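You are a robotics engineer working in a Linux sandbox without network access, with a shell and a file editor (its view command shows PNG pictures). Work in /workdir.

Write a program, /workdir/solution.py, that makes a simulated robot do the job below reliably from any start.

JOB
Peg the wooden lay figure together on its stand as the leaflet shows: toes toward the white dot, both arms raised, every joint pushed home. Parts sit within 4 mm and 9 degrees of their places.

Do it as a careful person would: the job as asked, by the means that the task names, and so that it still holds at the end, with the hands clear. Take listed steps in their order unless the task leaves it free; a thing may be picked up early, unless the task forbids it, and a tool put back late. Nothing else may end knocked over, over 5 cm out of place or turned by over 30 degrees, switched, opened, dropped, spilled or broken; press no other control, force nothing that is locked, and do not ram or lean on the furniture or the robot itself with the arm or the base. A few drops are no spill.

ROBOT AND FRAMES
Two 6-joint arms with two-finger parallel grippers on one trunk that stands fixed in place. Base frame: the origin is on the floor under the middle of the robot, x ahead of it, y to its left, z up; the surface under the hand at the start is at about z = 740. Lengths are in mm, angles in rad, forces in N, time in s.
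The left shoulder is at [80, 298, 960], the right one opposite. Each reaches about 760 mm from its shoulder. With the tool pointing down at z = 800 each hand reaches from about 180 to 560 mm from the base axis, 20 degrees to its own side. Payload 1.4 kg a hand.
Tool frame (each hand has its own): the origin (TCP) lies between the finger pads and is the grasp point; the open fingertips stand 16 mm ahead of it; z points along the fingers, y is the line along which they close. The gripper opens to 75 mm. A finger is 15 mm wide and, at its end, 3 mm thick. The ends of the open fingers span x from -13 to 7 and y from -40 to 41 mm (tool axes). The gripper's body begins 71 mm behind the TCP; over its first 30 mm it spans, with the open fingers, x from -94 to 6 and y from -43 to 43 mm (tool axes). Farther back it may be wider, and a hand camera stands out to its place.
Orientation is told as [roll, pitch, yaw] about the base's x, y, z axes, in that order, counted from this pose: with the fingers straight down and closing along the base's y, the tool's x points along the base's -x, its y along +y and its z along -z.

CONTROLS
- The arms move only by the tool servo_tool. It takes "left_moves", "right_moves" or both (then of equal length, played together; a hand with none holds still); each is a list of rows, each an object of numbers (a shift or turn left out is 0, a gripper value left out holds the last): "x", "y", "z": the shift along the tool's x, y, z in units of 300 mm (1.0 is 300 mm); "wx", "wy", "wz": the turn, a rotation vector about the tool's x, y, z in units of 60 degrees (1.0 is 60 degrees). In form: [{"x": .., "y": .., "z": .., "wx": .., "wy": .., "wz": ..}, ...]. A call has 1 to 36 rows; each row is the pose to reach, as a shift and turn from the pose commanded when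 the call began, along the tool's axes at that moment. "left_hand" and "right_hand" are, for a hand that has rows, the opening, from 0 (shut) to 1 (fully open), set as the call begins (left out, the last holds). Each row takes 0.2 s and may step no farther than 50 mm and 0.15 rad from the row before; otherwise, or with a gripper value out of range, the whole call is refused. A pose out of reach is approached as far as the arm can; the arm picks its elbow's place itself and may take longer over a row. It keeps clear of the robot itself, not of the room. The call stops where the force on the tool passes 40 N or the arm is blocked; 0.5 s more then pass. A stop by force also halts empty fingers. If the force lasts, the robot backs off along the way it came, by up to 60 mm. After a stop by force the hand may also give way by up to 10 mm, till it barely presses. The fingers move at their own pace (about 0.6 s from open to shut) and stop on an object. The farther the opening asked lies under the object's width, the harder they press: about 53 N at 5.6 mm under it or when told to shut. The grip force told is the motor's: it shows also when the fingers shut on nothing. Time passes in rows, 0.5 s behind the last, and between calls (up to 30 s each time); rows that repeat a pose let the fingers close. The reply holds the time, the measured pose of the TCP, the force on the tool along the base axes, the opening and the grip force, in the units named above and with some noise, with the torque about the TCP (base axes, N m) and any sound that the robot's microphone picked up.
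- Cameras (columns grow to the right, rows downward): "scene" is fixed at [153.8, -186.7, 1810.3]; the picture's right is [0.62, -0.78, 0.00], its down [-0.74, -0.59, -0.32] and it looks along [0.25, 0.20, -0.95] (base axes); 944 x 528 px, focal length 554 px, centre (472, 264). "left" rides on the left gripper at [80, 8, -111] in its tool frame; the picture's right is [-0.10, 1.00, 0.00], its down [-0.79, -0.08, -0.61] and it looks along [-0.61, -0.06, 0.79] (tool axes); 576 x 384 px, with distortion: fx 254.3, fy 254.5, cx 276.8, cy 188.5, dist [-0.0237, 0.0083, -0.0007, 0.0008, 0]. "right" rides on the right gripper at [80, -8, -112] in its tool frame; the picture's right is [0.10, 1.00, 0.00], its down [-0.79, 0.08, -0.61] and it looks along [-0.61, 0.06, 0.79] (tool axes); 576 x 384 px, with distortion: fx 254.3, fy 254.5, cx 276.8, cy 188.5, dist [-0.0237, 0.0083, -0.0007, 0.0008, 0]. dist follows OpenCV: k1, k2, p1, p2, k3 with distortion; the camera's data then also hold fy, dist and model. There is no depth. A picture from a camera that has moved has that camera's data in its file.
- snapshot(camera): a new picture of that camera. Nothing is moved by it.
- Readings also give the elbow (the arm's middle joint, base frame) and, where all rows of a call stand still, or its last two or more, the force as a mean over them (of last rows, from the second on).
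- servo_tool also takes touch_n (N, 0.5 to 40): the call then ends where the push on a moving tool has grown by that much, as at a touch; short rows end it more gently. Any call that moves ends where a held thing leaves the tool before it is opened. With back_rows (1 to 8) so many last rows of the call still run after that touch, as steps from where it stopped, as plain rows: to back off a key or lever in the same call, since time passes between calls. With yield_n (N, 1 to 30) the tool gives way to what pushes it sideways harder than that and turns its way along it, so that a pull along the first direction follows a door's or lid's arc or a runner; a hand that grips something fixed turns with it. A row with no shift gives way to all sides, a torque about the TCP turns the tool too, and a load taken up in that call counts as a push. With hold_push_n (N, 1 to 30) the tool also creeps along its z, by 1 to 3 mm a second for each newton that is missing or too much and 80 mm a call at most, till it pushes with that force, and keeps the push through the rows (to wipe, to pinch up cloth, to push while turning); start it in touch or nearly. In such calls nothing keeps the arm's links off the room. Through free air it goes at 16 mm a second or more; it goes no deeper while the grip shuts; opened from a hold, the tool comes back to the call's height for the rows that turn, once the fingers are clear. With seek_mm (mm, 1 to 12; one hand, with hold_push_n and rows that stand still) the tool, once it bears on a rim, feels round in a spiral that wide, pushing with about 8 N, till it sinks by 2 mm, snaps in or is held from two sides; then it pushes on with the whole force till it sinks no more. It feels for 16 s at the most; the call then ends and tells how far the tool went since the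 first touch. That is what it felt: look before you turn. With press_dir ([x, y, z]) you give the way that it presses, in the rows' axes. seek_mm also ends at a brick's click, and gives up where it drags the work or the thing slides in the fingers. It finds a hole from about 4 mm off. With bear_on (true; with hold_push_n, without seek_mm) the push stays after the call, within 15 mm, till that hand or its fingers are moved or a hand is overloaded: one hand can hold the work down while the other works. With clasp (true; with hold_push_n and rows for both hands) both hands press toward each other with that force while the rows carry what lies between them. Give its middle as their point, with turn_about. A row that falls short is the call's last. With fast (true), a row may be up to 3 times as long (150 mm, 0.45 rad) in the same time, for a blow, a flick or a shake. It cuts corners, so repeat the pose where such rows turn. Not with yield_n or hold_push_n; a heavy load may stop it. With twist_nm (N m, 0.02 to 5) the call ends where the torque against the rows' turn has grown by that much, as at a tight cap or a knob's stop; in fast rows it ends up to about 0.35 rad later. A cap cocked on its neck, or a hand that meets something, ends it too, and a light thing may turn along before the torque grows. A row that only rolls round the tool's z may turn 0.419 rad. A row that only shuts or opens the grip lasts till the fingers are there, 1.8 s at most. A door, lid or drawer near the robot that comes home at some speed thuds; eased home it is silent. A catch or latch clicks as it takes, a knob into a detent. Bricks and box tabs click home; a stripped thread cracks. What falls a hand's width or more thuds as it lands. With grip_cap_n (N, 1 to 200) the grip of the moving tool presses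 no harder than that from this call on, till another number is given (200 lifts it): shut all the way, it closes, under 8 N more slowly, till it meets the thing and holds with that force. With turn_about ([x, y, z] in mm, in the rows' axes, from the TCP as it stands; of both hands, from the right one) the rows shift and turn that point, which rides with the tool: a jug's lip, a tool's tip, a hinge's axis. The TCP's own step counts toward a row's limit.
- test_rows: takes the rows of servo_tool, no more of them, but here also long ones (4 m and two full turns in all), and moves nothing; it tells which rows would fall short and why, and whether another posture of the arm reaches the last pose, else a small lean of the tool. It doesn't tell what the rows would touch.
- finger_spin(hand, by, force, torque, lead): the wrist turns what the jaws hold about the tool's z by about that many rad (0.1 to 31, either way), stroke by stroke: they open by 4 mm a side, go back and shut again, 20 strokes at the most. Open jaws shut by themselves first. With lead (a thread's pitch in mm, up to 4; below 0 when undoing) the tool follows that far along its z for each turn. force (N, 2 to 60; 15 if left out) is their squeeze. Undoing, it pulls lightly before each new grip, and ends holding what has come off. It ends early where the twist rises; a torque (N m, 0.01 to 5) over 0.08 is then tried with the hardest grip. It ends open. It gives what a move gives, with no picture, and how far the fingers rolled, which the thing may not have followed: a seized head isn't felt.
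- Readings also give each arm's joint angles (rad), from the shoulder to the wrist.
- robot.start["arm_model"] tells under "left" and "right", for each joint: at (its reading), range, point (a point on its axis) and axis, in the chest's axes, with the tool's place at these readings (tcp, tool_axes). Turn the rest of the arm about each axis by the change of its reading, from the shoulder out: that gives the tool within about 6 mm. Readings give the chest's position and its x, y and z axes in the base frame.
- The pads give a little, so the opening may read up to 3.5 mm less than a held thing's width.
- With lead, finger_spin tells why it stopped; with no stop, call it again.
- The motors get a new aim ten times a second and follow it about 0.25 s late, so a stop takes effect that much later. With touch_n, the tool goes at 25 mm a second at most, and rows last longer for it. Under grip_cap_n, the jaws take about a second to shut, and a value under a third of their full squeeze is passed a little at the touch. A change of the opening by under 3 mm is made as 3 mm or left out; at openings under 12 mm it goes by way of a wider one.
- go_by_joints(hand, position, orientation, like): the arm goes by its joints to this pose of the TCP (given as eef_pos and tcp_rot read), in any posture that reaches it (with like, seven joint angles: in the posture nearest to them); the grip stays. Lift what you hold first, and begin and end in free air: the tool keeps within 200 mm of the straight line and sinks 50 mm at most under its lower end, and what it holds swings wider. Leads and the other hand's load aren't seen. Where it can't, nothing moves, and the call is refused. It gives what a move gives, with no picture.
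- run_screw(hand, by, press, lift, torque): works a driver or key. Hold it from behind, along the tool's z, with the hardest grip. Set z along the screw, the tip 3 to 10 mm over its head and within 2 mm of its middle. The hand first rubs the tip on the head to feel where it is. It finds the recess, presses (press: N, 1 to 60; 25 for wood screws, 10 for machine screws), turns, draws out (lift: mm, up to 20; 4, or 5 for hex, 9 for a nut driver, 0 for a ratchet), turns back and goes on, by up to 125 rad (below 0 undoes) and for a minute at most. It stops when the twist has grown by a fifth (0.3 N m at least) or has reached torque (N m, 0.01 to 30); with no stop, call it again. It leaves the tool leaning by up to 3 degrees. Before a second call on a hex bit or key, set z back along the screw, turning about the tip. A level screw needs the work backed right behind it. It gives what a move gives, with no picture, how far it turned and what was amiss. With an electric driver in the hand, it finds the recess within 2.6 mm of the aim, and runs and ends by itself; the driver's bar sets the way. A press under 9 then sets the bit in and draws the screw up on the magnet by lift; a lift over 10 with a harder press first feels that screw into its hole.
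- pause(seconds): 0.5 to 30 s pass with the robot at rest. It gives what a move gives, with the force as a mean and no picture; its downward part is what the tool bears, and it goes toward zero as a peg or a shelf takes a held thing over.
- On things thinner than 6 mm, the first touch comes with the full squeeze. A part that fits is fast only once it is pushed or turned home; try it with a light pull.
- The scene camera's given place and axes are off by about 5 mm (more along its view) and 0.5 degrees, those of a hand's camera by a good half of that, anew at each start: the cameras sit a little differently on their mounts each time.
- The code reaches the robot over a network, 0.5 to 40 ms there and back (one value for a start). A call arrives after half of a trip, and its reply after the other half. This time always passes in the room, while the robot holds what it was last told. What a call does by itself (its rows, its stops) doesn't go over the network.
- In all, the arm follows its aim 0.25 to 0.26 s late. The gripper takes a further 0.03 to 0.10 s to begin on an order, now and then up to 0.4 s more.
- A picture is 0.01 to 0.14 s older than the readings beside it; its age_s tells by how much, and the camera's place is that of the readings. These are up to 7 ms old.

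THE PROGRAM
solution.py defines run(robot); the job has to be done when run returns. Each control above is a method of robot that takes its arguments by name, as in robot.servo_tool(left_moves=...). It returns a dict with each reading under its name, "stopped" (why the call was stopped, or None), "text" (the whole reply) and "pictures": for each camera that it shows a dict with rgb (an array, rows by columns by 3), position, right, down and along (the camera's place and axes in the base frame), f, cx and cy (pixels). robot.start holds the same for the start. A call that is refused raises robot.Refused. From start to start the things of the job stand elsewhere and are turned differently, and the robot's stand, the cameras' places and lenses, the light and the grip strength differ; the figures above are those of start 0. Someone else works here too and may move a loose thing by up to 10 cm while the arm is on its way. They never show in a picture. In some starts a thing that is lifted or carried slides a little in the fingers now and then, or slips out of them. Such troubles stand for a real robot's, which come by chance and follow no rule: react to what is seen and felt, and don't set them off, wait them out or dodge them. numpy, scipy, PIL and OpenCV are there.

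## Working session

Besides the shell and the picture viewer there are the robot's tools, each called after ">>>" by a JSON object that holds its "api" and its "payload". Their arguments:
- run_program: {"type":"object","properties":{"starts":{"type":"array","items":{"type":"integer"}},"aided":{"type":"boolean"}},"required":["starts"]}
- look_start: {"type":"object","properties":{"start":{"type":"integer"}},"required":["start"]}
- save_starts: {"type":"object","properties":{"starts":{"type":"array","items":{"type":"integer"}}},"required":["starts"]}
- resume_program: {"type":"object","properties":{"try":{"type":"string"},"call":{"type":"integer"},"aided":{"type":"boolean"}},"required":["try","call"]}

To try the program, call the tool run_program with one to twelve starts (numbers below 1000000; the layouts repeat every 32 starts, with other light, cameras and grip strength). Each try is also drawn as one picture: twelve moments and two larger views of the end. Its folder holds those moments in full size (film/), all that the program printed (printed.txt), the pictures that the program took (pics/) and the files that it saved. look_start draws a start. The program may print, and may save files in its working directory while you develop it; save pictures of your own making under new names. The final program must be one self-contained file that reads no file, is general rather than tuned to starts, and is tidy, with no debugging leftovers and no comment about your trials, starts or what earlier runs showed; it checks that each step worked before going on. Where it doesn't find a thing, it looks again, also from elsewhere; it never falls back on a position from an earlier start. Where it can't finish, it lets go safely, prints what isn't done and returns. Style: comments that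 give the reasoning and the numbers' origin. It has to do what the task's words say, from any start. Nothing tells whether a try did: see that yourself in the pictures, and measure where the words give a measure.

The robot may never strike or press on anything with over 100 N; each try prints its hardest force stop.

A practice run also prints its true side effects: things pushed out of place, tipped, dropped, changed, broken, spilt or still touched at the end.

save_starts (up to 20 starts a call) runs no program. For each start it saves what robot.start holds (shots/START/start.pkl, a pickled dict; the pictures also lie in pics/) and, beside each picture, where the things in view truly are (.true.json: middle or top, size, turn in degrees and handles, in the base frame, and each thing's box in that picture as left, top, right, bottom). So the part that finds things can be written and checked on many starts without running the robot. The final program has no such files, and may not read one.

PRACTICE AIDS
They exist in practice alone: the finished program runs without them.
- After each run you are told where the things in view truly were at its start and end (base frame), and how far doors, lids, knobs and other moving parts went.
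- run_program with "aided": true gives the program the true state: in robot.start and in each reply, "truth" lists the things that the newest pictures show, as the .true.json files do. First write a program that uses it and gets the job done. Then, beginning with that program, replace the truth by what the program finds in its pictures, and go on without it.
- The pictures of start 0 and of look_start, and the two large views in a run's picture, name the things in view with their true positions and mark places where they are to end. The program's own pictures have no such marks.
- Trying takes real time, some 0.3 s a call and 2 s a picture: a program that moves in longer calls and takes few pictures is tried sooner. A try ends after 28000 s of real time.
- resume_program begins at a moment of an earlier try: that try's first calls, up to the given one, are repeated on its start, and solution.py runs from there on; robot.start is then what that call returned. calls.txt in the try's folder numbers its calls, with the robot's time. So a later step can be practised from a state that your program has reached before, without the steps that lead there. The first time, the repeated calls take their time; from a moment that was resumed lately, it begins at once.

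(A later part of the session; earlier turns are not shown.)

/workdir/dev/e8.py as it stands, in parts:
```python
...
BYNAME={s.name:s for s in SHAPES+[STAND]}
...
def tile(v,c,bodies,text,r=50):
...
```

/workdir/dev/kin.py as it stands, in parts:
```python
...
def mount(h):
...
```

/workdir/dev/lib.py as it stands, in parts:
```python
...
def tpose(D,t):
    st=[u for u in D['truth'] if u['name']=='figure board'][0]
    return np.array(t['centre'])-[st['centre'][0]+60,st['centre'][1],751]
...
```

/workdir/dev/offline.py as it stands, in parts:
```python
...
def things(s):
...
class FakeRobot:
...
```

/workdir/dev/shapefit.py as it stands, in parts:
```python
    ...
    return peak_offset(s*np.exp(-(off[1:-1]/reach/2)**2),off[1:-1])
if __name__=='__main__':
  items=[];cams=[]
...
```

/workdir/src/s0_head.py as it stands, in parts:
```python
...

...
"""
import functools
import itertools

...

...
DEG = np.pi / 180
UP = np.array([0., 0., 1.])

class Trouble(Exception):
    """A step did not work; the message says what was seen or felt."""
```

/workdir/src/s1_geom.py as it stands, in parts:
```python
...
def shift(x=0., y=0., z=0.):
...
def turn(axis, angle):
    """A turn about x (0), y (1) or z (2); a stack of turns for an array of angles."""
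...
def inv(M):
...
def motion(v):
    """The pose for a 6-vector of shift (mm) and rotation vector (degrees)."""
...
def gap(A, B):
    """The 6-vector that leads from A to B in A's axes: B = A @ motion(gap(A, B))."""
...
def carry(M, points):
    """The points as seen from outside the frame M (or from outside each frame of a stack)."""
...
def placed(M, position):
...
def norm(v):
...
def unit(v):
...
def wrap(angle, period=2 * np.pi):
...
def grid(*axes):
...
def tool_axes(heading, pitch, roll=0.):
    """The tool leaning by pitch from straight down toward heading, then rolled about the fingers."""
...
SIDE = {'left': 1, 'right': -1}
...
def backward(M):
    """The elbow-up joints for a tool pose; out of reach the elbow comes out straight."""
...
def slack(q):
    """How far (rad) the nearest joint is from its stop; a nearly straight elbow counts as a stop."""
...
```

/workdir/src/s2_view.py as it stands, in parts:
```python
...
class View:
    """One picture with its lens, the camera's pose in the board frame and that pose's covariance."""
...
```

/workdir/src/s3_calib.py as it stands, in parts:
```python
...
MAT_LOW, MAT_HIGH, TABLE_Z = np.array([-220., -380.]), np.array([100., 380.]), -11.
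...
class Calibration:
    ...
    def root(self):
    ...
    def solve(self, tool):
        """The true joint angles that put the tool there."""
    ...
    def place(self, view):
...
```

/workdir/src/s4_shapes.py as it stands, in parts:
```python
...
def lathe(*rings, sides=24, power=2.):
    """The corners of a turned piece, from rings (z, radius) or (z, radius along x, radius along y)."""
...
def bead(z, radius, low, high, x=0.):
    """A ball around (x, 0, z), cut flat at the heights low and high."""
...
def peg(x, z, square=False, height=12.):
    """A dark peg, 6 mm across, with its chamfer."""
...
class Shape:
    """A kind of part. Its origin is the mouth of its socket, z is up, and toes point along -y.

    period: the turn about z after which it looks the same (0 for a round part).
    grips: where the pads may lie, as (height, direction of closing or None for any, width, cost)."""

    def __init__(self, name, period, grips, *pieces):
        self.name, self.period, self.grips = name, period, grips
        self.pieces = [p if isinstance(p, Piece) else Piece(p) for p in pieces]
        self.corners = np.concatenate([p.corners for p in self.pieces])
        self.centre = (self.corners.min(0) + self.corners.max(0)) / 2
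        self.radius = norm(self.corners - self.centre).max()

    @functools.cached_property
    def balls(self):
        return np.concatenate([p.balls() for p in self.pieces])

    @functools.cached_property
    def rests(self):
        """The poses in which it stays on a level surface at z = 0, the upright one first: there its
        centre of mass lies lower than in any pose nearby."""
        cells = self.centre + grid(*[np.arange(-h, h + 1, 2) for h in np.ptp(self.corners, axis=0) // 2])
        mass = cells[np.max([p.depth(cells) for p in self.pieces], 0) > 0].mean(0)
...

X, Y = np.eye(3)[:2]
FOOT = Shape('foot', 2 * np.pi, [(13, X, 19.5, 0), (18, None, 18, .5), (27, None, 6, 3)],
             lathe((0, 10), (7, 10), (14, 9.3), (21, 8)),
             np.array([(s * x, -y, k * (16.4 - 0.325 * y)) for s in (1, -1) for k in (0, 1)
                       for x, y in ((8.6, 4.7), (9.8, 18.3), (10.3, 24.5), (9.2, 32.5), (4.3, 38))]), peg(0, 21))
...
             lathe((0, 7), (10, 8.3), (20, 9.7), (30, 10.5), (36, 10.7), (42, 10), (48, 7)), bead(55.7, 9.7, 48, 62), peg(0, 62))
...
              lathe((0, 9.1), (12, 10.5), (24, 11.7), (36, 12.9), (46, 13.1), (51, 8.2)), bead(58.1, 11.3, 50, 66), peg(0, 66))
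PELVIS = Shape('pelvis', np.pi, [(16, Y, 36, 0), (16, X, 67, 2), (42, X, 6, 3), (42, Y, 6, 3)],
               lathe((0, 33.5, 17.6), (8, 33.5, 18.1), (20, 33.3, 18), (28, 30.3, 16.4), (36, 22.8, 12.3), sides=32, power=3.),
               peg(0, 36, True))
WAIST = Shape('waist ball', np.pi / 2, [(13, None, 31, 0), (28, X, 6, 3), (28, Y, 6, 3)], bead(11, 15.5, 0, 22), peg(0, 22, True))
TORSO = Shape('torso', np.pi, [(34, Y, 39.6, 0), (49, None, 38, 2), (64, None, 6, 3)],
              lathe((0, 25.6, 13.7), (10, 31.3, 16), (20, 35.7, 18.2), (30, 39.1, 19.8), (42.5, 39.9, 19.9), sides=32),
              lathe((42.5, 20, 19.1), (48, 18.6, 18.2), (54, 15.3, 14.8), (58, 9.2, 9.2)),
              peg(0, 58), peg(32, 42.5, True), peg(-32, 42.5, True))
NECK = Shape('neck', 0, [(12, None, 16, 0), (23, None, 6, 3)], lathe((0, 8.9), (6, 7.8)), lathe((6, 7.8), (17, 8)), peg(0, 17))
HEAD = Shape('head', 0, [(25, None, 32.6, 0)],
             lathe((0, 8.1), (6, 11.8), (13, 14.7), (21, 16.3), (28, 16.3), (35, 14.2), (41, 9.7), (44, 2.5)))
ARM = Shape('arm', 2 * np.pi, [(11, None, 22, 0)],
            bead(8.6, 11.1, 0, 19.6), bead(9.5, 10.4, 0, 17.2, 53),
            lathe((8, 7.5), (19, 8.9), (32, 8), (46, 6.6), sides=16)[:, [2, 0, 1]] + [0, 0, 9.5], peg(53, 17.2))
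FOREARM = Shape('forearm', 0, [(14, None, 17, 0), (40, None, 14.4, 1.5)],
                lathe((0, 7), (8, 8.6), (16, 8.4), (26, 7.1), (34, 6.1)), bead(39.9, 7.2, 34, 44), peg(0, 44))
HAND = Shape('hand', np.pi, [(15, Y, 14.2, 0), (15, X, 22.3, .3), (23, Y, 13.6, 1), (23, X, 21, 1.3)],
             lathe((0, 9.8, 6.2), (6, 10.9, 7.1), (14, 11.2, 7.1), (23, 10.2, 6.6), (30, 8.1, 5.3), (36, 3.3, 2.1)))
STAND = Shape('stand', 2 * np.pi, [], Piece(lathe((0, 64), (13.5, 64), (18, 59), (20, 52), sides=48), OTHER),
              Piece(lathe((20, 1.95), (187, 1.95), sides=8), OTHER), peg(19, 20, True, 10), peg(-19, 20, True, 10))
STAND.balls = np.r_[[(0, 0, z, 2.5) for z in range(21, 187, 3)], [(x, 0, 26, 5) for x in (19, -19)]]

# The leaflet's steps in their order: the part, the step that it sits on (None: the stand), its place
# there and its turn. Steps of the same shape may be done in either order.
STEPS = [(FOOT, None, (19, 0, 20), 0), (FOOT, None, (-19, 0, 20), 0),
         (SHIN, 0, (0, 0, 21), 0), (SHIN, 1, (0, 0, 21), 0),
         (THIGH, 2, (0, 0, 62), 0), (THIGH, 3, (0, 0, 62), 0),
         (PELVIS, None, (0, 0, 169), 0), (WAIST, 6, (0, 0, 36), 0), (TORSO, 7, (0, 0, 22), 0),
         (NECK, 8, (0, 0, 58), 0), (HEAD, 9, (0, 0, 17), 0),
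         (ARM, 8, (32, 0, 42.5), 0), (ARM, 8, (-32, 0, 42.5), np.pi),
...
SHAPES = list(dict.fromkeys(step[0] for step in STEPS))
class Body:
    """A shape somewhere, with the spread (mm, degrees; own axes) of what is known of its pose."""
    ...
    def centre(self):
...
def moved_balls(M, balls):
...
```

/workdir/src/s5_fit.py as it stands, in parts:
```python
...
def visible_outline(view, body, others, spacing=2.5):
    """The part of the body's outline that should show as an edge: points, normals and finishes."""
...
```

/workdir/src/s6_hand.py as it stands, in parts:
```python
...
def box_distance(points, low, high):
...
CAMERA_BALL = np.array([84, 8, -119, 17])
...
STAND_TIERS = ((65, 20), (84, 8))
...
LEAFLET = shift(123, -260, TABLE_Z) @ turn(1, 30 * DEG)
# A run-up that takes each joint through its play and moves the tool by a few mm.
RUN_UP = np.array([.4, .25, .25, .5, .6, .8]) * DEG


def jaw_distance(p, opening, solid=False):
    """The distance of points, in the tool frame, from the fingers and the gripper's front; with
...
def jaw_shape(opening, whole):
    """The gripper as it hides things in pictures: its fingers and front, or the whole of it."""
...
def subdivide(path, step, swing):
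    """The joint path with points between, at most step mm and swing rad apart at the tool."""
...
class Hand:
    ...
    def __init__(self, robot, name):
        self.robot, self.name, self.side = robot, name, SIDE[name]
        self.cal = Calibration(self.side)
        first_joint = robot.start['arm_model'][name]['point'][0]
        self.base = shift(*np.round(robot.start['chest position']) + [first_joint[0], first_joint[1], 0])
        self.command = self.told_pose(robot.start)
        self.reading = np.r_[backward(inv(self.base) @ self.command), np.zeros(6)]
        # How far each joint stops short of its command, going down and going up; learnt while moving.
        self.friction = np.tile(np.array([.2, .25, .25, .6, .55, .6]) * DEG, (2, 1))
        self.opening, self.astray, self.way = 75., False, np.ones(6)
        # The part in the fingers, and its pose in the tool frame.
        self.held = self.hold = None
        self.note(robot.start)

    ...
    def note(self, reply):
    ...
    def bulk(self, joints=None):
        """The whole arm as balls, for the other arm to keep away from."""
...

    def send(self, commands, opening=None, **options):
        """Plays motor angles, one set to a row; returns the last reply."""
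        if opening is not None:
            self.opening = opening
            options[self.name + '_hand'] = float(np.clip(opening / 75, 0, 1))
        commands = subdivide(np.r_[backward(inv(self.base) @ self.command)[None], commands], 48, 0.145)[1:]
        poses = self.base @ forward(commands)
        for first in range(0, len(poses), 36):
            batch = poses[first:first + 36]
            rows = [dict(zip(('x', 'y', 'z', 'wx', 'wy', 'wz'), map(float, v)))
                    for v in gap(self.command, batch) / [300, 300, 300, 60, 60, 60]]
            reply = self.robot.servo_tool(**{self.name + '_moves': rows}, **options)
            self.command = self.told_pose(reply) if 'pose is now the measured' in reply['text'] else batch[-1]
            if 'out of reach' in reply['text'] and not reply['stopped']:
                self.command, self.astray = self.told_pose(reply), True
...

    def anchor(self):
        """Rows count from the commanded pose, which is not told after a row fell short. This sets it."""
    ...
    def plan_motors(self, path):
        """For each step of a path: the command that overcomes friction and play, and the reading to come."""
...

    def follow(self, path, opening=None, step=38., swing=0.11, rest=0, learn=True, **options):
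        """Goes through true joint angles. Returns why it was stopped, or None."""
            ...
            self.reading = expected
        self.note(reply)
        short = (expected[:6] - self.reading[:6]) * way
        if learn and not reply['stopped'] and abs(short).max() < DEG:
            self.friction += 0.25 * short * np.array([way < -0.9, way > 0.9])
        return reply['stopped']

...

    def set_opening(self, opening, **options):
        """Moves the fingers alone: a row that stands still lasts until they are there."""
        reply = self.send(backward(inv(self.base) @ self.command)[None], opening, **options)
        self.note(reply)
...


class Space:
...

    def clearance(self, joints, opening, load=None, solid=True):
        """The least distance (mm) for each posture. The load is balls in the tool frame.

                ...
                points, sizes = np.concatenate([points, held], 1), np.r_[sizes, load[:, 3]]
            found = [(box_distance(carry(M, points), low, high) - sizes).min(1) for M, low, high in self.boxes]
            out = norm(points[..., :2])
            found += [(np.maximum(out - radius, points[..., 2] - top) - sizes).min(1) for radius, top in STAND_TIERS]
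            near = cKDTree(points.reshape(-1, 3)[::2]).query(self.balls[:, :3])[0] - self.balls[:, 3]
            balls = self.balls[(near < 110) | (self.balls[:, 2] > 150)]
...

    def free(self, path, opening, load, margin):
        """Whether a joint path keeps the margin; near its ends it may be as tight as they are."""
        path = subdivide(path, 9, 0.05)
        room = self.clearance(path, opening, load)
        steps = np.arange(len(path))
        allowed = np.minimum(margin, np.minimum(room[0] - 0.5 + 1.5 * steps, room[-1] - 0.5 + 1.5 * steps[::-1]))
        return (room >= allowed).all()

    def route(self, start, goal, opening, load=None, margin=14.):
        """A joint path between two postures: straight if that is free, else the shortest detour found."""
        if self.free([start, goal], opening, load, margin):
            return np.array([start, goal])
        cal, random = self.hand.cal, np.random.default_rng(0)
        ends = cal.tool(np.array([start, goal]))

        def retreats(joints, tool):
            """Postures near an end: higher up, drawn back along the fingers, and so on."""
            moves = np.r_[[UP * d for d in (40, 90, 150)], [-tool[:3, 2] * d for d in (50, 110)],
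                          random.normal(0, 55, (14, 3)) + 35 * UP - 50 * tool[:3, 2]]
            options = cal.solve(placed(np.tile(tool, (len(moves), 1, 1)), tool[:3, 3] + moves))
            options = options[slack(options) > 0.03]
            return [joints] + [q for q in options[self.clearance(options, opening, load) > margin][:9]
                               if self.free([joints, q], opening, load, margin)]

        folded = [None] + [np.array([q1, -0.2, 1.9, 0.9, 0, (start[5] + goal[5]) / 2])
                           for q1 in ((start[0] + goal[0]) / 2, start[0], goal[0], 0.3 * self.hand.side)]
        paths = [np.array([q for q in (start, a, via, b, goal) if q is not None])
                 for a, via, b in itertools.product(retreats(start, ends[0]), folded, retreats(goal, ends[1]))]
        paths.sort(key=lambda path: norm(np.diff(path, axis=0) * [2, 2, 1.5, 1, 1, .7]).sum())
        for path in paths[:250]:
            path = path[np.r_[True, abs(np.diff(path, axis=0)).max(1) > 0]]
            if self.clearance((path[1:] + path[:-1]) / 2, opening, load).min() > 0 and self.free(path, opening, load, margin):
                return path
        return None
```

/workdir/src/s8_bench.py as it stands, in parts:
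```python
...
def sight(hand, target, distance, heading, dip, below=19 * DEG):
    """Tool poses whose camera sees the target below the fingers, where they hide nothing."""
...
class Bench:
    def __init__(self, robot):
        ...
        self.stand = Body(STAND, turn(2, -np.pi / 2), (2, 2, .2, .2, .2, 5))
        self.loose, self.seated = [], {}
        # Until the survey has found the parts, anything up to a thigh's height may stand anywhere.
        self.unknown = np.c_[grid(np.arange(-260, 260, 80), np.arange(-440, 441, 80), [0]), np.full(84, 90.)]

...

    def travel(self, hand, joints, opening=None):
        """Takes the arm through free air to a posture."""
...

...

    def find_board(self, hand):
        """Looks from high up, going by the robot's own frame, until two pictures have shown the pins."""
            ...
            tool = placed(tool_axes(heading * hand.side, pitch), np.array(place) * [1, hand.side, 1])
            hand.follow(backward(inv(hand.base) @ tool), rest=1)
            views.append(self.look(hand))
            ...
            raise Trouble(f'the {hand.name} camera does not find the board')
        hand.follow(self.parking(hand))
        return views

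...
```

```bash
cd /workdir; python3 - <<'E'
p='/workdir/src/s4_shapes.py';s=open(p).read()
a=s.index('    @functools.cached_property\n    def rests');b=s.index('\n\nX, Y = ');s=s[:a].rstrip()+'\n'+s[b:]
s=s.replace('''    grips: where the pads may lie, as (height, direction of closing or None for any, width, cost)."""

    def __init__(self, name, period, grips, *pieces):''','''    grips: where the pads may lie, as (height, direction of closing or None for any, width, cost).
    lies: how it rests when it has fallen over, as (tilt, azimuth of the side that is down) in degrees;
    in these poses its centre of mass lies lowest."""

    def __init__(self, name, period, grips, *pieces, lies=()):''')
s=s.replace('''        self.radius = norm(self.corners - self.centre).max()

    @functools''','''        self.radius = norm(self.corners - self.centre).max()
        rests = [turn(1, tilt * DEG) @ turn(2, -azimuth * DEG) for tilt, azimuth in ((0, 0), *lies)]
        # Each resting pose, the upright one first, with its middle over the origin of a level surface.
        self.rests = [placed(M, -np.r_[carry(M, self.centre)[:2], carry(M, self.corners)[:, 2].min()]) for M in rests]

    @functools''')
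a=s.index('X, Y = ');b=s.index('STAND = Shape')
s=s[:a]+'''X, Y = np.eye(3)[:2]
FOOT = Shape('foot', 2 * np.pi, [(13, X, 19.5, 0), (18, None, 18, .5), (27, None, 6, 3)],
             lathe((0, 10), (7, 10), (14, 9.3), (21, 8)),
             np.array([(s * x, -y, k * (16.4 - 0.325 * y)) for s in (1, -1) for k in (0, 1)
                       for x, y in ((8.6, 4.7), (9.8, 18.3), (10.3, 24.5), (9.2, 32.5), (4.3, 38))]),
             peg(0, 21), lies=[(96, 0), (96, 180)])
SHIN = Shape('shin', 0, [(34, None, 21.4, 0), (55.7, None, 19.4, 1.5)],
             lathe((0, 7), (10, 8.3), (20, 9.7), (30, 10.5), (36, 10.7), (42, 10), (48, 7)),
             bead(55.7, 9.7, 48, 62), peg(0, 62), lies=[(88, 0)])
THIGH = Shape('thigh', 0, [(41, None, 26, 0), (58, None, 22.6, 1.5)],
              lathe((0, 9.1), (12, 10.5), (24, 11.7), (36, 12.9), (46, 13.1), (51, 8.2)),
              bead(58.1, 11.3, 50, 66), peg(0, 66), lies=[(85, 0)])
PELVIS = Shape('pelvis', np.pi, [(16, Y, 36, 0), (16, X, 67, 2), (42, X, 6, 3), (42, Y, 6, 3)],
               lathe((0, 33.5, 17.6), (8, 33.5, 18.1), (20, 33.3, 18), (28, 30.3, 16.4), (36, 22.8, 12.3),
                     sides=32, power=3.), peg(0, 36, True), lies=[(90, 90)])
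WAIST = Shape('waist ball', np.pi / 2, [(13, None, 31, 0), (28, X, 6, 3), (28, Y, 6, 3)],
              bead(11, 15.5, 0, 22), peg(0, 22, True), lies=[(116, 0)])
TORSO = Shape('torso', np.pi, [(34, Y, 39.6, 0), (49, None, 38, 2), (64, None, 6, 3)],
              lathe((0, 25.6, 13.7), (10, 31.3, 16), (20, 35.7, 18.2), (30, 39.1, 19.8), (42.5, 39.9, 19.9), sides=32),
              lathe((42.5, 20, 19.1), (48, 18.6, 18.2), (54, 15.3, 14.8), (58, 9.2, 9.2)),
              peg(0, 58), peg(32, 42.5, True), peg(-32, 42.5, True), lies=[(84, 90), (107, 90)])
NECK = Shape('neck', 0, [(12, None, 16, 0), (23, None, 6, 3)],
             lathe((0, 8.9), (6, 7.8)), lathe((6, 7.8), (17, 8)), peg(0, 17), lies=[(93, 0)])
HEAD = Shape('head', 0, [(25, None, 32.6, 0)],
             lathe((0, 8.1), (6, 11.8), (13, 14.7), (21, 16.3), (28, 16.3), (35, 14.2), (41, 9.7), (44, 2.5)),
             lies=[(82, 0)])
ARM = Shape('arm', 2 * np.pi, [(11, None, 22, 0)],
            bead(8.6, 11.1, 0, 19.6), bead(9.5, 10.4, 0, 17.2, 53),
            lathe((8, 7.5), (19, 8.9), (32, 8), (46, 6.6), sides=16)[:, [2, 0, 1]] + [0, 0, 9.5],
            peg(53, 17.2), lies=[(113, 90), (113, -90)])
FOREARM = Shape('forearm', 0, [(14, None, 17, 0), (40, None, 14.4, 1.5)],
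                lathe((0, 7), (8, 8.6), (16, 8.4), (26, 7.1), (34, 6.1)), bead(39.9, 7.2, 34, 44),
                peg(0, 44), lies=[(93, 0)])
HAND = Shape('hand', np.pi, [(15, Y, 14.2, 0), (15, X, 22.3, .3), (23, Y, 13.6, 1), (23, X, 21, 1.3)],
             lathe((0, 9.8, 6.2), (6, 10.9, 7.1), (14, 11.2, 7.1), (23, 10.2, 6.6), (30, 8.1, 5.3), (36, 3.3, 2.1)),
             lies=[(96, 90)])
'''+s[b:]
open(p,'w').write(s)

p='/workdir/src/s6_hand.py';s=open(p).read()
a=s.index('    def follow(');b=s.index('    def set_opening(')
s=s[:a]+'''    def follow(self, rows, opening=None, learn=True):
        """Goes through true joint angles, one set to a row, and comes to rest at the last."""
        commands, expected, way = self.plan_motors(rows)
        reply = self.send(np.r_[commands, commands[-1:]], opening)
        if not reply['stopped']:
            self.reading = expected
        self.note(reply)
        if self.held is not None and self.width < self.grip - 5.5 + self.grip * (self.grip < 8) / 2:
            raise Trouble(f'the {self.held.shape.name} has left the {self.name} hand')
        if reply['stopped']:
            raise Trouble(f'the {self.name} arm {reply["stopped"]}')
        short = (expected[:6] - self.reading[:6]) * way
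        if learn and abs(short).max() < DEG:
            self.friction += 0.2 * short * np.array([way < -0.9, way > 0.9])

    def line(self, goal, spacing):
        """The joint path along the straight line to a tool pose."""
        start = self.pose
        way = gap(start, goal)
        count = int(np.ceil(max(norm(way[:3]) / spacing, norm(way[3:]) / 4, 1)))
        path = self.cal.solve(start @ motion(way * np.linspace(0, 1, count + 1)[1:, None]))
        if slack(path).min() < -0.05:
            raise Trouble(f'the {self.name} arm does not reach')
        return path

    def move(self, goal, spacing=12., learn=True):
        self.follow(self.line(goal, spacing), learn=learn)

    def creep(self, goal, way):
        """A short move in free air that ends with each joint going the given way. Play and friction
        then act alike each time, so what a picture has told of the arm's error goes on holding."""
        joints = self.line(goal, np.inf)[-1]
        self.follow(joints - np.outer([1, 1, 0.4, 0], way * RUN_UP))

    def slide(self, goal, spacing=2.5):
        """A slow move along a peg. The joints that set the tool sideways don't turn back across
        their play for the sake of a fraction of a millimetre."""
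        path, joints = self.line(goal, spacing), self.joints
        held_back = SIDEWAYS & ((path[-1] - joints) * self.reading[6:] < 0) & (abs(path[-1] - joints) < RUN_UP / 2)
        self.follow(np.where(held_back, joints, path), learn=False)

'''+s[b:]
s=s.replace('''RUN_UP = np.array([.4, .25, .25, .5, .6, .8]) * DEG
''','''RUN_UP = np.array([.4, .25, .25, .5, .6, .8]) * DEG
SIDEWAYS = np.array([True, False, False, False, True, True])
''')
s=s.replace("self.opening, self.astray, self.way = 75., False, np.ones(6)","self.astray, self.lens = False, View(robot.start['pictures'][name])")
s=s.replace('''        # The part in the fingers, and its pose in the tool frame.
        self.held = self.hold = None''','''        # The part in the fingers, its pose in the tool frame, and the opening at which it was gripped.
        self.held = self.hold = self.grip = None''')
s=s.replace('''            self.opening = opening
''','')
s=s.replace('''        self.note(reply)
        return reply['stopped']


class Space''','''        self.note(reply)


class Space''')
s=s.replace("def set_opening(self, opening, **options):","def set_opening(self, opening):").replace("[None], opening, **options)","[None], opening)")
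s=s.replace("def send(self, commands, opening=None, **options):\n        \"\"\"Plays motor angles, one set to a row; returns the last reply.\"\"\"\n        if opening is not None:\n            options[self.name + '_hand'] = float(np.clip(opening / 75, 0, 1))",
"def send(self, commands, opening=None):\n        \"\"\"Plays motor angles, one set to a row; returns the last reply.\"\"\"\n        options = {} if opening is None else {self.name + '_hand': float(np.clip(opening / 75, 0, 1))}")
s=s.replace("self.width < self.grip - 5.5 + self.grip * (self.grip < 8) / 2","self.width < 2")
s=s.replace("# The part in the fingers, its pose in the tool frame, and the opening at which it was gripped.\n        self.held = self.hold = self.grip = None","# The part in the fingers, and its pose in the tool frame.\n        self.held = self.hold = None")
a=s.index('    def free(self')
s=s[:a]+'''    def free(self, path, opening, load, margin):
        """Whether a joint path keeps the margin; near its ends it may be as tight as they are."""
        path = subdivide(path, 7, 0.04)
        if self.clearance(path[3::6], opening, load).min(initial=0) < -15:
            return False
        room = self.clearance(path, opening, load)
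        steps = np.arange(len(path))
        allowed = np.minimum(margin, np.minimum(room[0] - 0.7 + 0.8 * steps, room[-1] - 0.7 + 0.8 * steps[::-1]))
        return (room >= allowed).all()

    def route(self, start, goal, opening, load, margin):
        """A joint path between two postures: straight if that is free, else the shortest detour found."""
        if self.free([start, goal], opening, load, margin):
            return np.array([start, goal])
        cal, random = self.hand.cal, np.random.default_rng(0)

        def retreats(joints):
            """Postures near an end: higher up, drawn back along the fingers, and so on."""
            tool = cal.tool(joints)
            moves = np.r_[[UP * d for d in (40, 90, 150)], [-tool[:3, 2] * d for d in (50, 110)],
                          random.normal(0, 50, (30, 3)) + 30 * UP - 40 * tool[:3, 2]]
            options = cal.solve(placed(np.tile(tool, (len(moves), 1, 1)), tool[:3, 3] + moves))
            options = options[slack(options) > 0.03]
            options = (q for q in options[self.clearance(options, opening, load) > margin + 4]
                       if self.free([joints, q], opening, load, margin))
            return [joints] + list(itertools.islice(options, 7))

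        folded = [None] + [np.array([q1, -0.2, 1.9, 0.9, 0, (start[5] + goal[5]) / 2])
                           for q1 in ((start[0] + goal[0]) / 2, start[0], goal[0], 0.3 * self.hand.side)]
        paths = [np.array([q for q in (start, a, via, b, goal) if q is not None])
                 for a, via, b in itertools.product(retreats(start), folded, retreats(goal))]
        paths.sort(key=lambda path: norm(np.diff(path, axis=0) * [2, 2, 1.5, 1, 1, .7]).sum())
        for path in paths[1:]:
            path = path[np.r_[True, abs(np.diff(path, axis=0)).max(1) > 0]]
            if self.clearance((path[1:] + path[:-1]) / 2, opening, load).min() > 0 and \\
                    self.free(path, opening, load, margin):
                return path
        return None

    def paced(self, path, opening, load):
        """Rows along a route. The arm trails its rows and so cuts corners: it goes slowly where there
        is little room, and each corner gets a row of its own."""
        rows = []
        for leg in zip(path[:-1], path[1:]):
            fine = subdivide(leg, 4, 0.0125)
            pace = np.clip(self.clearance(fine, opening, load) / 4.5, 3, 10)
            times = np.r_[0, np.cumsum(1 / pace[1:])]
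            shares = np.interp(np.linspace(0, times[-1], int(times[-1]) + 2)[1:], times, np.linspace(0, 1, len(fine)))
            rows += list(leg[0] + np.outer(np.r_[shares, 1], leg[1] - leg[0]))
        return np.array(rows[:-1])
'''
open(p,'w').write(s)
E
cat > src/s7_plan.py <<'E'
# ---------------------------------------------------------------------------------------------
# Choosing a grasp that serves where a part is and where it has to go
# ---------------------------------------------------------------------------------------------

HEADINGS = np.arange(24) * 15 * DEG
PITCHES = np.arange(-60, 121, 7.5) * DEG
# Where a part's grip lies on the pads (x and z in the tool frame), and what that costs: low parts
# need the very tip, which holds less well.
PADS = ((-4, 4, 0.), (0, 9, 0.5), (2, 12, 1.2))
# The fingers are this much wider than the part when they come to take it, and when they leave it.
TAKE_ROOM, LEAVE_ROOM = 20., 12.
# How far the tool stands back before and after a grasp, and how far a part is first lifted.
BACK, LIFT = 55., 34.


def ground(points):
    """The height of the mat or the table under the points."""
    return np.where(((points[..., :2] > MAT_LOW) & (points[..., :2] < MAT_HIGH)).all(-1), 0, TABLE_Z)


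@functools.cache
def grasps(shape):
    """Tool poses in the part's frame by variant and heading, each variant's width, and their costs."""
    tools, widths, costs = [], [], []
    for (height, closing, width, rank), (x, z, cost), pitch in itertools.product(shape.grips, PADS, PITCHES):
        G = shift(z=height) @ tool_axes(HEADINGS, pitch) @ shift(-x, 0, -z)
        fits = jaw_distance(carry(inv(G), shape.corners), width).min(1) > -1.2
        if closing is not None:
            fits &= abs(G[:, :3, 1] @ closing) > 0.99
        if fits.any():
            tools.append(G)
            widths.append(width)
            costs.append(np.where(fits, cost + rank, np.inf))
    return np.array(tools), np.array(widths), np.array(costs)


def present_grasp(hand):
    """The grasp that the hand has, in the form of grasps(): its headings are the part's likenesses."""
    alike = abs(wrap(HEADINGS, hand.held.shape.period or HEADINGS[1])) < 1e-6
    return (turn(2, HEADINGS) @ inv(hand.hold))[None], np.array([hand.width + 1.5]), np.where(alike, 0, np.inf)[None]


def backed(tools, distance):
    """The tool drawn back from a part, halfway between upward and along the fingers."""
    return placed(tools, tools[..., :3, 3] + distance * unit(UP - tools[..., :3, 2]))


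class Station:
    """What each grasp of a part costs one hand at one pose. Reach is worked out for all of them at
    once, clearance only for those that come into question."""

    def __init__(self, space, body, on_figure=False, choice=None):
        self.space, self.hand, self.body, self.on_figure = space, space.hand, body, on_figure
        tools, self.widths, costs = choice or grasps(body.shape)
        self.tools = body.pose @ tools
        self.cost, self.checked = np.full(costs.shape, np.inf), np.zeros(costs.shape, bool)
        lowest = carry(self.tools, [CAMERA_BALL[:3], (6.5, 0, 16), (-8, 0, 16), (-96, 0, -49)])
        usable = np.isfinite(costs) & (self.tools[..., 2, 2] < 0.4) & \
            (lowest[..., 2] - ground(lowest) > [CAMERA_BALL[3] + 4, 1.5, 1.5, 2]).all(-1)
        tools, cost = self.tools[usable], costs[usable] / 2
        room = slack(self.hand.cal.solve(tools))
        # The fingers should close level, and on the figure the camera should look in under the part.
        cost = cost + 8 * np.maximum(abs(tools[:, 2, 1]) - 0.1, 0)
        if on_figure:
            cost = cost + 6 * np.maximum(-(tools[:, 2, :3] @ self.hand.cal.mount[:3, 2]) - 0.3, 0)
        self.cost[usable] = np.where(room > 0.05, cost + 6 * np.maximum(0.3 - room, 0), np.inf)

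    def check(self, variants, headings):
        """Adds the cost of tight places on the way to these grasps and up from them."""
        fresh = np.zeros_like(self.checked)
        fresh[variants, headings] = True
        fresh &= ~self.checked
        self.checked |= fresh
        own = self.body.balls
        for width in np.unique(self.widths[fresh.any(1)]):
            some = fresh & (self.widths == width)[:, None]
            opening = min(width + (LEAVE_ROOM if self.on_figure else TAKE_ROOM), 75)
            tools = self.tools[some]
            way = np.stack([backed(tools, d) for d in (0, 12, 28, BACK)] +
                           [shift(z=z) @ tools for z in (14, 26 if self.on_figure else LIFT)], 1)
            joints = self.hand.cal.solve(way)
            room = self.space.clearance(joints.reshape(-1, 6), opening, solid=False).reshape(len(tools), -1).min(1)
            room = np.minimum(room, self.space.clearance(joints[:, 3], opening))
            local = carry(inv(way[:, :4]), own[:, :3])
            by_itself = np.minimum((jaw_distance(local, opening) - own[:, 3]).min((1, 2)),
                                   (jaw_distance(local[:, 3], opening, True) - own[:, 3]).min(1) - 3)
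            fine = (room > 2) & (by_itself > 1) & (slack(joints).min(1) > 0.02)
            self.cost[some] += np.where(fine, 0.04 * np.maximum(10 - room, 0) ** 2, np.inf)

    def best(self):
        """The cost and the tool pose of the cheapest grasp."""
        self.check(*np.nonzero(np.isfinite(self.cost)))
        return self.cost.min(), self.tools.reshape(-1, 4, 4)[self.cost.argmin()]


def match(source, goal, thorough):
    """The cheapest grasp for both stations: its cost, variant and heading at the source. Unless it
    is thorough, the cost is a lower bound."""
    alike = max(round(source.body.shape.period / HEADINGS[1]), 1)
    while True:
        at_goal = goal.cost.reshape(len(goal.cost), -1, alike)
        total = source.cost + np.tile(at_goal.min(1), 24 // alike)
        best = np.argsort(total, axis=None)[:50] if thorough else total.argmin()[None]
        k, a = np.unravel_index(best[np.isfinite(total.flat[best])], total.shape)
        if not len(k):
            return np.inf, None, None
        b = at_goal[k, :, a % alike].argmin(1) * alike + a % alike
        if not thorough or source.checked[k[0], a[0]] and goal.checked[k[0], b[0]]:
            return total[k[0], a[0]], k[0], a[0]
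        source.check(k, a)
        goal.check(k, b)


class Planner:
    """Finds how one part gets to its seat: straight, or by way of places where it is gripped anew."""

    # What putting a part down and taking it again costs.
    STOPOVER = 4.

    def __init__(self, spaces, part, seats):
        self.spaces, self.part, self.seats = spaces, part, seats
        self.station = functools.cache(lambda space, body: Station(space, body, body in seats))
        self.leg = functools.cache(self.leg)

    def leg(self, source, goal, thorough):
        """Cost, hand, tool pose in the part's frame and width for carrying the part between two poses."""
        options = [match(self.station(space, source), self.station(space, goal), thorough) for space in self.spaces]
        best = min(range(len(options)), key=lambda j: options[j][0])
        cost, variant, heading = options[best]
        tools, widths, _ = grasps(self.part.shape)
        return (cost, None, None, None) if variant is None else \
            (cost, self.spaces[best].hand, tools[variant, heading], widths[variant])

    def cheapest(self, chains, best=(np.inf, None)):
        def cost(chain, thorough):
            total = self.STOPOVER * (len(chain) - 2)
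            for source, goal in zip(chain[:-1], chain[1:]):
                total += self.leg(source, goal, thorough)[0] if total < best[0] else np.inf
            return total

        for bound, chain in sorted(((cost(chain, False), chain) for chain in chains), key=lambda c: c[0])[:60]:
            if bound >= best[0] - 0.5:
                break
            best = min(best, (cost(chain, True), chain), key=lambda c: c[0])
        return best

    def direct(self, seats=None):
        return self.cheapest([(self.part, seat) for seat in seats or self.seats])

    def stopovers(self):
        """For some free spots on the mat, the poses in which the part could be put down there."""
        shape, balls = self.part.shape, self.spaces[0].balls
        spots = grid(np.arange(-180, 61, 15.), np.arange(-300, 301, 15.))
        apart = cdist(spots, balls[:, :2]) - balls[:, 3]
        # The low pins only have to clear the part itself; the gripper passes over them.
        room = np.where(balls[:, 2] + balls[:, 3] < 9, np.where(apart > shape.radius + 4, np.inf, 0), apart).min(1)
        room = np.minimum(room, norm(spots) - STAND_TIERS[1][0])
        merit = np.where(room > shape.radius + 12, np.minimum(room, 90) - 0.06 * abs(spots[:, 1]), -np.inf)
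        places = []
        while len(places) < 7 and merit.max() > -np.inf:
            spot = spots[merit.argmax()]
            merit[norm(spots - spot) < 75] = -np.inf
            places.append([Body(shape, shift(*spot) @ turn(2, yaw) @ rest)
                           for rest in (shape.rests if self.part.tilt > 0.7 else shape.rests[:1])
                           for yaw in np.arange(0, (shape.period if rest[2, 2] > .9 else 2 * np.pi) - .1 or 1, np.pi / 6)
                           or [0]])
        return places

    def indirect(self, best):
        places = self.stopovers()
        best = self.cheapest([(self.part, a, seat) for place in places for a in place for seat in self.seats], best)
        if best[0] == np.inf:
            best = self.cheapest([(self.part, a, b, seat) for place in places
                                  for a, b in itertools.permutations(place, 2) for seat in self.seats])
        return best


E
python3 - <<'E'
p='/workdir/src/s7_plan.py';s=open(p).read()
s=s.replace('''                           for yaw in np.arange(0, (shape.period if rest[2, 2] > .9 else 2 * np.pi) - .1 or 1, np.pi / 6)
                           or [0]])''','''                           for yaw in HEADINGS[::2] if yaw < max(shape.period, 0.2) - 0.1 or rest[2, 2] < 0.9])''')
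open(p,'w').write(s)
p='/workdir/src/s8_bench.py';s=open(p).read()
a=s.index('    def travel(');b=s.index('    def find_board(')
s=s[:a]+'''    def make_room(self, hand, tools):
        """Sends the other arm away if it stands where this one is about to work."""
        other = self.other(hand)
        near = Space(hand, other.bulk(), LEAFLET)
        if other.held is None and near.clearance(hand.cal.solve(np.array(tools)), 75, walls=False).min() < 30:
            self.park(other)

    def travel(self, hand, joints, opening=None):
        """Takes the arm through free air to a posture. The other arm yields if it is in the way."""
        if hand.astray:
            hand.anchor()
        other, width = self.other(hand), max(hand.width, opening or 0)
        load = None if hand.held is None else moved_balls(hand.hold, hand.held.shape.balls)
        for margin in (16, 16, 10, 5):
            space = self.space(hand)
            path = space.route(hand.joints, joints, width, load, margin)
            if path is not None:
                return hand.follow(space.paced(path, width, load), opening)
            if other.held is None and not self.yielding:
                self.yielding = True
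                try:
                    self.park(other)
                except Trouble:
                    pass
                finally:
                    self.yielding = False
        raise Trouble(f'the {hand.name} arm finds no free way')

    def parking(self, hand):
        return hand.cal.solve(hand.from_base @ placed(tool_axes(0.35 * hand.side, 0.2), (255, 390 * hand.side, 1000)))

    def park(self, hand):
        if abs(hand.joints - self.parking(hand)).max() > 0.1:
            self.travel(hand, self.parking(hand))

'''+s[b:]
s=s.replace("        self.loose, self.seated = [], {}\n","        self.loose, self.seated, self.yielding = [], {}, False\n")
s=s.replace("hand.follow(backward(inv(hand.base) @ tool), rest=1)","hand.follow(subdivide([hand.joints, backward(inv(hand.base) @ tool)], 38, 0.11)[1:])")
s=s.replace("hand.follow(self.parking(hand))","hand.follow(subdivide([hand.joints, self.parking(hand)], 38, 0.11)[1:])")
open(p,'w').write(s)
p='/workdir/src/s6_hand.py';s=open(p).read()
s=s.replace("load=None, solid=True):","load=None, solid=True, walls=True):")
s=s.replace('''            found = [(box_distance(carry(M, points), low, high) - sizes).min(1) for M, low, high in self.boxes]
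            out = norm(points[..., :2])
            found += [(np.maximum(out - radius, points[..., 2] - top) - sizes).min(1) for radius, top in STAND_TIERS]
''','''            found = [np.full(len(some), 100.)]
            if walls:
                found += [(box_distance(carry(M, points), low, high) - sizes).min(1) for M, low, high in self.boxes]
                found += [(np.maximum(norm(points[..., :2]) - radius, points[..., 2] - top) - sizes).min(1)
                          for radius, top in STAND_TIERS]
''')
open(p,'w').write(s)
E
cat > src/s9_job.py <<'E'
# ---------------------------------------------------------------------------------------------
# The job
# ---------------------------------------------------------------------------------------------

# The pegs sit loosely, so a part on the figure may be found this far (mm, degrees) from its last place.
WOBBLE = np.array([.8, .8, .4, 1, 1, 1.5])
# The share of an outline that lies on edges is 0.6 to 0.95 for a part that is there, else under 0.4.
THERE = 0.5


def entry(step):
    """How far above its seat a part meets the rod or its peg."""
    return {PELVIS: 18., FOOT: 10.}.get(STEPS[step][0], 12.)


class Job(Bench):
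    def parent(self, step):
        return self.seated.get(STEPS[step][1], self.stand)

    def slot(self, step):
        return self.parent(step).pose @ shift(*STEPS[step][2]) @ turn(2, STEPS[step][3])

    def open_steps(self):
        """The steps that the leaflet asks for next: one, or two of a pair."""
        left = [step for step in range(len(STEPS)) if step not in self.seated]
        return [step for step in left if STEPS[step][0] is STEPS[left[0]][0]]

    def plan(self, steps):
        """The part to take, the hand, its grasp, the grip's width and the stopover, if one is needed."""
        shape = STEPS[steps[0]][0]
        seats = [Body(shape, self.slot(step)) for step in steps]
        planners = [Planner([self.space(hand, [part], True) for hand in self.hands], part, seats)
                    for part in self.loose if part.shape is shape]
        options = []
        for planner, seat in itertools.product(planners, seats):
            # Of a pair, the other part should still get to the other seat.
            rest = [other.direct([s])[0] for other in planners for s in seats if other is not planner and s is not seat]
            cost, chain = planner.direct([seat])
            options.append((cost + 0.7 * min(rest + [12]), cost, chain, planner))
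        _, cost, chain, planner = min(options, key=lambda option: option[0])
        if cost > 2 * Planner.STOPOVER:
            for other in planners:
                found = other.indirect((cost, chain))
                if found[0] < cost:
                    (cost, chain), planner = found, other
        if chain is None:
            raise Trouble(f'no grasp gets the {shape.name} to its place')
        return (chain[0],) + planner.leg(chain[0], chain[1], True)[1:] + (chain[1],)

    def pick(self, part, hand, grasp, width):
        """Takes a part. It is looked at once more from close by, since it may have been moved."""
        tool = part.pose @ grasp
        self.make_room(hand, [tool, backed(tool, BACK), shift(z=LIFT) @ tool])
        self.travel(hand, hand.cal.solve(backed(tool, BACK)), min(width + TAKE_ROOM, 75))
        view, before = self.look(hand), part.pose
        part.spread = np.array([2, 2, 1, 2, 2, 4.])
        fit([part], [view], self.loose + self.figure, keep_views=True)
        if part.support < THERE:
            self.loose.remove(part)
            raise Trouble(f'the {part.shape.name} is no longer at {before[:3, 3].round()}')
        target = hand.pose @ hand.cal.mount @ inv(view.pose) @ part.pose
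        hand.move(target @ grasp)
        hand.set_opening(0)
        # The pads give by up to 3.5 mm.
        if not max(width - 4.5, 2) < hand.width < width + 2:
            closed = hand.width
            self.let_go(hand, width + TAKE_ROOM)
            self.loose.remove(part)
            raise Trouble(f'the fingers closed to {closed} mm on the {part.shape.name}, not to {width}')
        self.loose.remove(part)
        hand.held, hand.hold = part, inv(hand.pose) @ target
        hand.move(shift(z=LIFT) @ hand.pose)
        self.measure_hold(hand)

    def measure_hold(self, hand):
        """Finds the part in the fingers with the hand's own camera."""
        view, part = self.look(hand), hand.held
        tool, view.cov = view.pose @ inv(hand.cal.mount), np.eye(6) * 1e-6
        part.pose, part.spread = tool @ hand.hold, np.array([1.5, 1.5, 1.5, 3, 3, 4])
        fit([part], [view], self.figure)
        hand.hold = inv(tool) @ part.pose

    def let_go(self, hand, opening):
        hand.held = None
        hand.set_opening(min(opening, 75))
        hand.move(backed(hand.pose, BACK), 10)

    def reach(self, hand, body, on_figure):
        """The cost of bringing the held part to a pose, and the likeness of that pose that suits the arm."""
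        cost, tool = Station(self.space(hand, alone=True), body, on_figure, present_grasp(hand)).best()
        return cost, tool @ hand.hold

    def put_down(self, hand, body):
        part = hand.held
        cost, pose = self.reach(hand, body, False)
        if cost == np.inf:
            return False
        tool = pose @ inv(hand.hold)
        self.make_room(hand, [tool, backed(tool, BACK), shift(z=LIFT) @ tool])
        self.travel(hand, hand.cal.solve(shift(z=LIFT) @ tool))
        self.measure_hold(hand)
        hand.move(shift(z=6) @ pose @ inv(hand.hold))
        hand.slide(pose @ inv(hand.hold))
        self.let_go(hand, hand.width + TAKE_ROOM)
        part.pose, part.spread = pose, np.array([2, 2, 1, 2, 2, 4.])
        fit([part], [self.look(hand)], self.loose + self.figure)
        if part.support < THERE:
            raise Trouble(f'the {part.shape.name} is not where it was put down')
        self.loose.append(part)
        return True

    def post(self, hand, tools, joint):
        """A posture from which the other hand's camera sees a joint across this hand's line of sight."""
        watcher, part = self.other(hand), Body(hand.held.shape, tools[0] @ hand.hold)
        space = self.space(watcher, alone=True)
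        space.balls = np.concatenate([space.balls, part.balls] + [hand.bulk(q) + [0, 0, 0, 5] for q in hand.cal.solve(tools)])
        out = joint - watcher.cal.root[:3, 3]
        swing, dip, distance = grid(np.arange(-70, 71, 10), (-10, 0, 10, 20, 30, 42), (190, 225, 265, 310)).T
        heading = np.arctan2(out[1], out[0]) + swing * DEG
        poses = sight(watcher, joint, distance, heading, dip * DEG, 15 * DEG)
        joints = watcher.cal.solve(poses)
        own = unit((joint - (tools[0] @ hand.cal.mount)[:3, 3])[:2])
        across = abs(np.cos(heading) * own[1] - np.sin(heading) * own[0])
        merit = (across + .1) * np.cos(dip * DEG) / distance / (1 + 0.1 * norm(joints - watcher.joints))
        order = np.argsort(-merit)
        order = order[slack(joints[order]) > 0.08][:200]
        order = order[space.clearance(joints[order], 75) > 16][:30]
        if not len(order):
            raise Trouble(f'the {watcher.name} camera finds no place to watch from')
        view = copy.copy(watcher.lens)
        view.own_jaws = [Body(jaw_shape(75, False), inv(watcher.cal.mount))]
        view.other_jaws = [Body(jaw_shape(round(hand.width), True), tools[0])]
        near = [body for body in self.figure if norm(body.centre - joint) < body.shape.radius + 30]

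        def worth(k):
            view.pose = poses[k] @ watcher.cal.mount
            seen = [carry(body.pose, visible_outline(view, body, [part] + self.figure + self.loose)[0])
                    for body in [part] + near]
            above, *below = [(norm(points - joint) < 45).sum() for points in seen]
            return merit[k] / np.sqrt(1 / (above + .1) + 1 / (sum(below) + .1))

        return joints[max(order, key=worth)]

    def observe(self, part, spread, learn=False):
        """Fits a part and the figure near it to a picture from each hand."""
        views = [self.look(hand, learn=learn) for hand in self.hands]
        for view in views:
            view.cov = view.cov + np.diag([.5, .5, .5, .1, .1, .1]) ** 2
        holder = [hand for hand in self.hands if hand.held is part]
        if holder:
            part.pose = holder[0].pose @ holder[0].hold
        part.spread = np.array(spread, float)
        near = [body for body in self.figure if norm(body.centre - part.centre) < body.shape.radius + 130]
        fit([part] + near, views, self.loose + [body for body in self.figure if body not in near],
            (8, 5, 3.5, 2.5, 1.5, 1.5) if learn else (5, 3, 1.5, 1.5), keep_views=True)
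        if holder:
            holder[0].hold = inv(holder[0].pose) @ part.pose
        return views

    def seat(self, hand, step, pose):
        """Lowers the held part onto its peg. Both cameras guide it, since the socket only catches
        the peg within about 1.5 mm and the loose figure gives way to a part that has missed."""
        part, top = hand.held, entry(step)
        twist = turn(2, gap(self.slot(step), pose)[5] * DEG)

        def tool(z, slot=None):
            return (self.slot(step) if slot is None else slot) @ shift(z=z) @ twist @ inv(hand.hold)

        def error():
            return gap(self.slot(step), part.pose @ inv(twist))

        # Legs and arms come in from the outside, away from the rod and the head.
        out = self.slot(step)[:3, 3] * [1, 1, 0]
        aside = shift(*10 * unit(out) * (10 < norm(out) < 50))
        tools = np.array([tool(top + 4), tool(0), aside @ tool(top + 14), backed(tool(0), BACK)])
        post = self.post(hand, tools, self.slot(step)[:3, 3] + top * UP)
        self.make_room(hand, tools)
        self.travel(hand, hand.cal.solve(tools[2]))
        self.travel(self.other(hand), post, 75)
        self.observe(part, (2, 2, 2, 2.5, 2.5, 3), learn=True)
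        way = np.where(SIDEWAYS, np.where(hand.reading[6:] < 0, -1, 1), np.sign(np.subtract(*hand.cal.solve(tools[1::-1]))))
        for attempt in range(4):
            for _ in range(5):
                hand.creep(tool(top + 4), way)
                self.observe(part, (1.5, 1.5, 1.5, 1, 1, 2))
                miss = error()
                if norm(miss[:2]) < 1 and norm(miss[3:5]) < 1.5 and abs(miss[5]) < 2.5:
                    break
            slot, resting = self.slot(step), [body.pose for body in self.figure]
            hand.slide(tool(top - 5))
            self.observe(part, (1.5, 1.5, 1.5, 1, 1, 2))
            miss = error()
            for body, pose in zip(self.figure, resting):
                body.pose = pose
            if miss[2] < top - 2.7:
                break
            hand.slide(tool(top + 7), 4)
        else:
            raise Trouble(f'the {part.shape.name} does not find its peg')
        hand.slide(tool(0, slot))
        self.let_go(hand, hand.width + 1.5 + LEAVE_ROOM)
        part.pose = slot @ twist
        self.observe(part, (1, 1, 2, 1.5, 1.5, 3))
        miss = error()
        if part.support < THERE or norm(miss[:3]) > 2.5 or norm(miss[3:]) > 7:
            raise Trouble(f'the {part.shape.name} is not home: off by {miss.round(1)}')
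        part.pose, part.spread = part.pose @ inv(twist), WOBBLE
        if part.shape.period < 3:
            # Its own turn tells nothing, or too little; what goes on top follows the figure's.
            part.pose, part.spread = part.pose @ turn(2, -miss[5] * DEG), WOBBLE * [1, 1, 1, 1, 1, .01]
        self.seated[step] = part

    def advance(self):
        """Takes one part, to its seat or to a stopover."""
        steps = self.open_steps()
        part, hand, grasp, width, goal = self.plan(steps)
        self.pick(part, hand, grasp, width)
        options = [self.reach(hand, Body(part.shape, self.slot(step)), True) + (step,) for step in steps]
        cost, pose, step = min(options, key=lambda o: o[0] + 5 * (norm(self.slot(o[2])[:3, 3] - goal.pose[:3, 3]) > 1))
        if cost < 3 * Planner.STOPOVER and (goal.pose[2, 3] > 19 or cost < Planner.STOPOVER):
            self.seat(hand, step, pose)
        elif goal.pose[2, 3] > 19 or not self.put_down(hand, goal):
            raise Trouble(f'the {part.shape.name} cannot be brought on as it is held')


E
sed -i 's/^import functools/import copy\nimport functools/' src/s0_head.py
cat > dev/sim.py <<'E'
"""kinematic dry run of the planning with perfect sight"""
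exec(open('/workdir/dev/offline.py').read())
CEN={'foot':(0,-14,16.5),'arm':(26.2,0,14.5)};BYNAME={s.name:s for s in SHAPES}
class R:
    start=FakeRobot.start
class DHand(Hand):
    rows=0
    def follow(s,rows,opening=None,learn=True):
        DHand.rows+=len(rows)+3.5;s.reading=s.plan_motors(np.array(rows))[1]
        if opening is not None: s.width=opening
    def set_opening(s,o): DHand.rows+=5;s.width=o or s.want-1.5
class Dry(Job):
    def look(s,h,picture=None,learn=True):
        v=copy.copy(h.lens);v.pose=h.pose@h.cal.mount;return v
    def pick(s,part,hand,grasp,width):
        hand.want=width;T=part.pose@grasp;s.log.append('%s%s p%.0f'%(part.shape.name[:5],hand.name[0].upper(),np.degrees(np.arccos(-grasp[2,2]))));Job.pick(s,part,hand,grasp,width)
    def put_down(s,h,b): s.log[-1]+='(down)';return Job.put_down(s,h,b)
def fit(bodies,*a,**k):
    for b in bodies: b.support=1
def scene(n,rng=None):
    T=things(n);b=[t for t in T if t['name']=='figure board'][0]['centre'];o=np.array([b[0]+60,b[1],751.])
    s=Dry(R);s.log=[];s.unknown=np.zeros((0,4));s.hands=[DHand(R,x) for x in SIDE]
    for h in s.hands: h.cal.first_root=shift(60-o[0],300*h.side-o[1],209);h.reading=h.plan_motors(s.parking(h)[None])[1]
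    for t in T:
        if t['name'][7:] in BYNAME:
            sh=BYNAME[t['name'][7:]];c=np.array(t['centre'])-o
            s.loose.append(Body(sh,shift(c[0],c[1],ground(c))@turn(2,t['yaw']*DEG)@sh.rests[t['tilt']>60]))
    for sh in SHAPES:
        while sum(p.shape is sh for p in s.loose)<sum(x[0] is sh for x in STEPS):
            c=np.random.default_rng(len(s.loose)+int(time.time()*1e3)%9999).uniform([-200,-350],[80,350])
            if min(norm(p.centre[:2]-c) for p in s.loose)>60 and norm(c)>120: s.loose.append(Body(sh,shift(*c)@turn(2,c[0])@sh.rests[0]))
    return s,o
if __name__=='__main__':
  for n in map(int,sys.argv[1:]):
    s,o=scene(n);t=time.time();DHand.rows=0
    for k in range(40):
        if len(s.seated)==17: break
        try: s.advance()
        except Trouble as e:
            st=s.open_steps()[0];s.log.append('\n   !!%s\n'%e);sh=STEPS[st][0]
            if not any(h.held for h in s.hands): s.loose.remove([p for p in s.loose if p.shape is sh][0])
            for h in s.hands: h.held=None;h.width=75;h.reading=h.plan_motors(s.parking(h)[None])[1]
            s.seated[st]=Body(sh,s.slot(st))
    print(n,o[:2],'cpu %.0f robot %.0f'%(time.time()-t,DHand.rows*.2),' '.join(s.log),flush=True)
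E
(timeout 550 python3 dev/sim.py 0 2 > /tmp/s0.txt 2>&1 & timeout 550 python3 dev/sim.py 5 10 > /tmp/s1.txt 2>&1; wait); cat /tmp/s0.txt /tmp/s1.txt
```

```text
Traceback (most recent call last):
  File "/workdir/dev/sim.py", line 35, in <module>
    s,o=scene(n);t=time.time();DHand.rows=0
        ~~~~~^^^
  File "/workdir/dev/sim.py", line 21, in scene
    T=things(n);b=[t for t in T if t['name']=='figure board'][0]['centre'];o=np.array([b[0]+60,b[1],751.])
                  ~~~~~~~~~~~~~~~~~~~~~~~~~~~~~~~~~~~~~~~~~~~^^^
IndexError: list index out of range
Traceback (most recent call last):
  File "/workdir/dev/sim.py", line 35, in <module>
    s,o=scene(n);t=time.time();DHand.rows=0
        ~~~~~^^^
  File "/workdir/dev/sim.py", line 21, in scene
    T=things(n);b=[t for t in T if t['name']=='figure board'][0]['centre'];o=np.array([b[0]+60,b[1],751.])
                  ~~~~~~~~~~~~~~~~~~~~~~~~~~~~~~~~~~~~~~~~~~~^^^
IndexError: list index out of range
```

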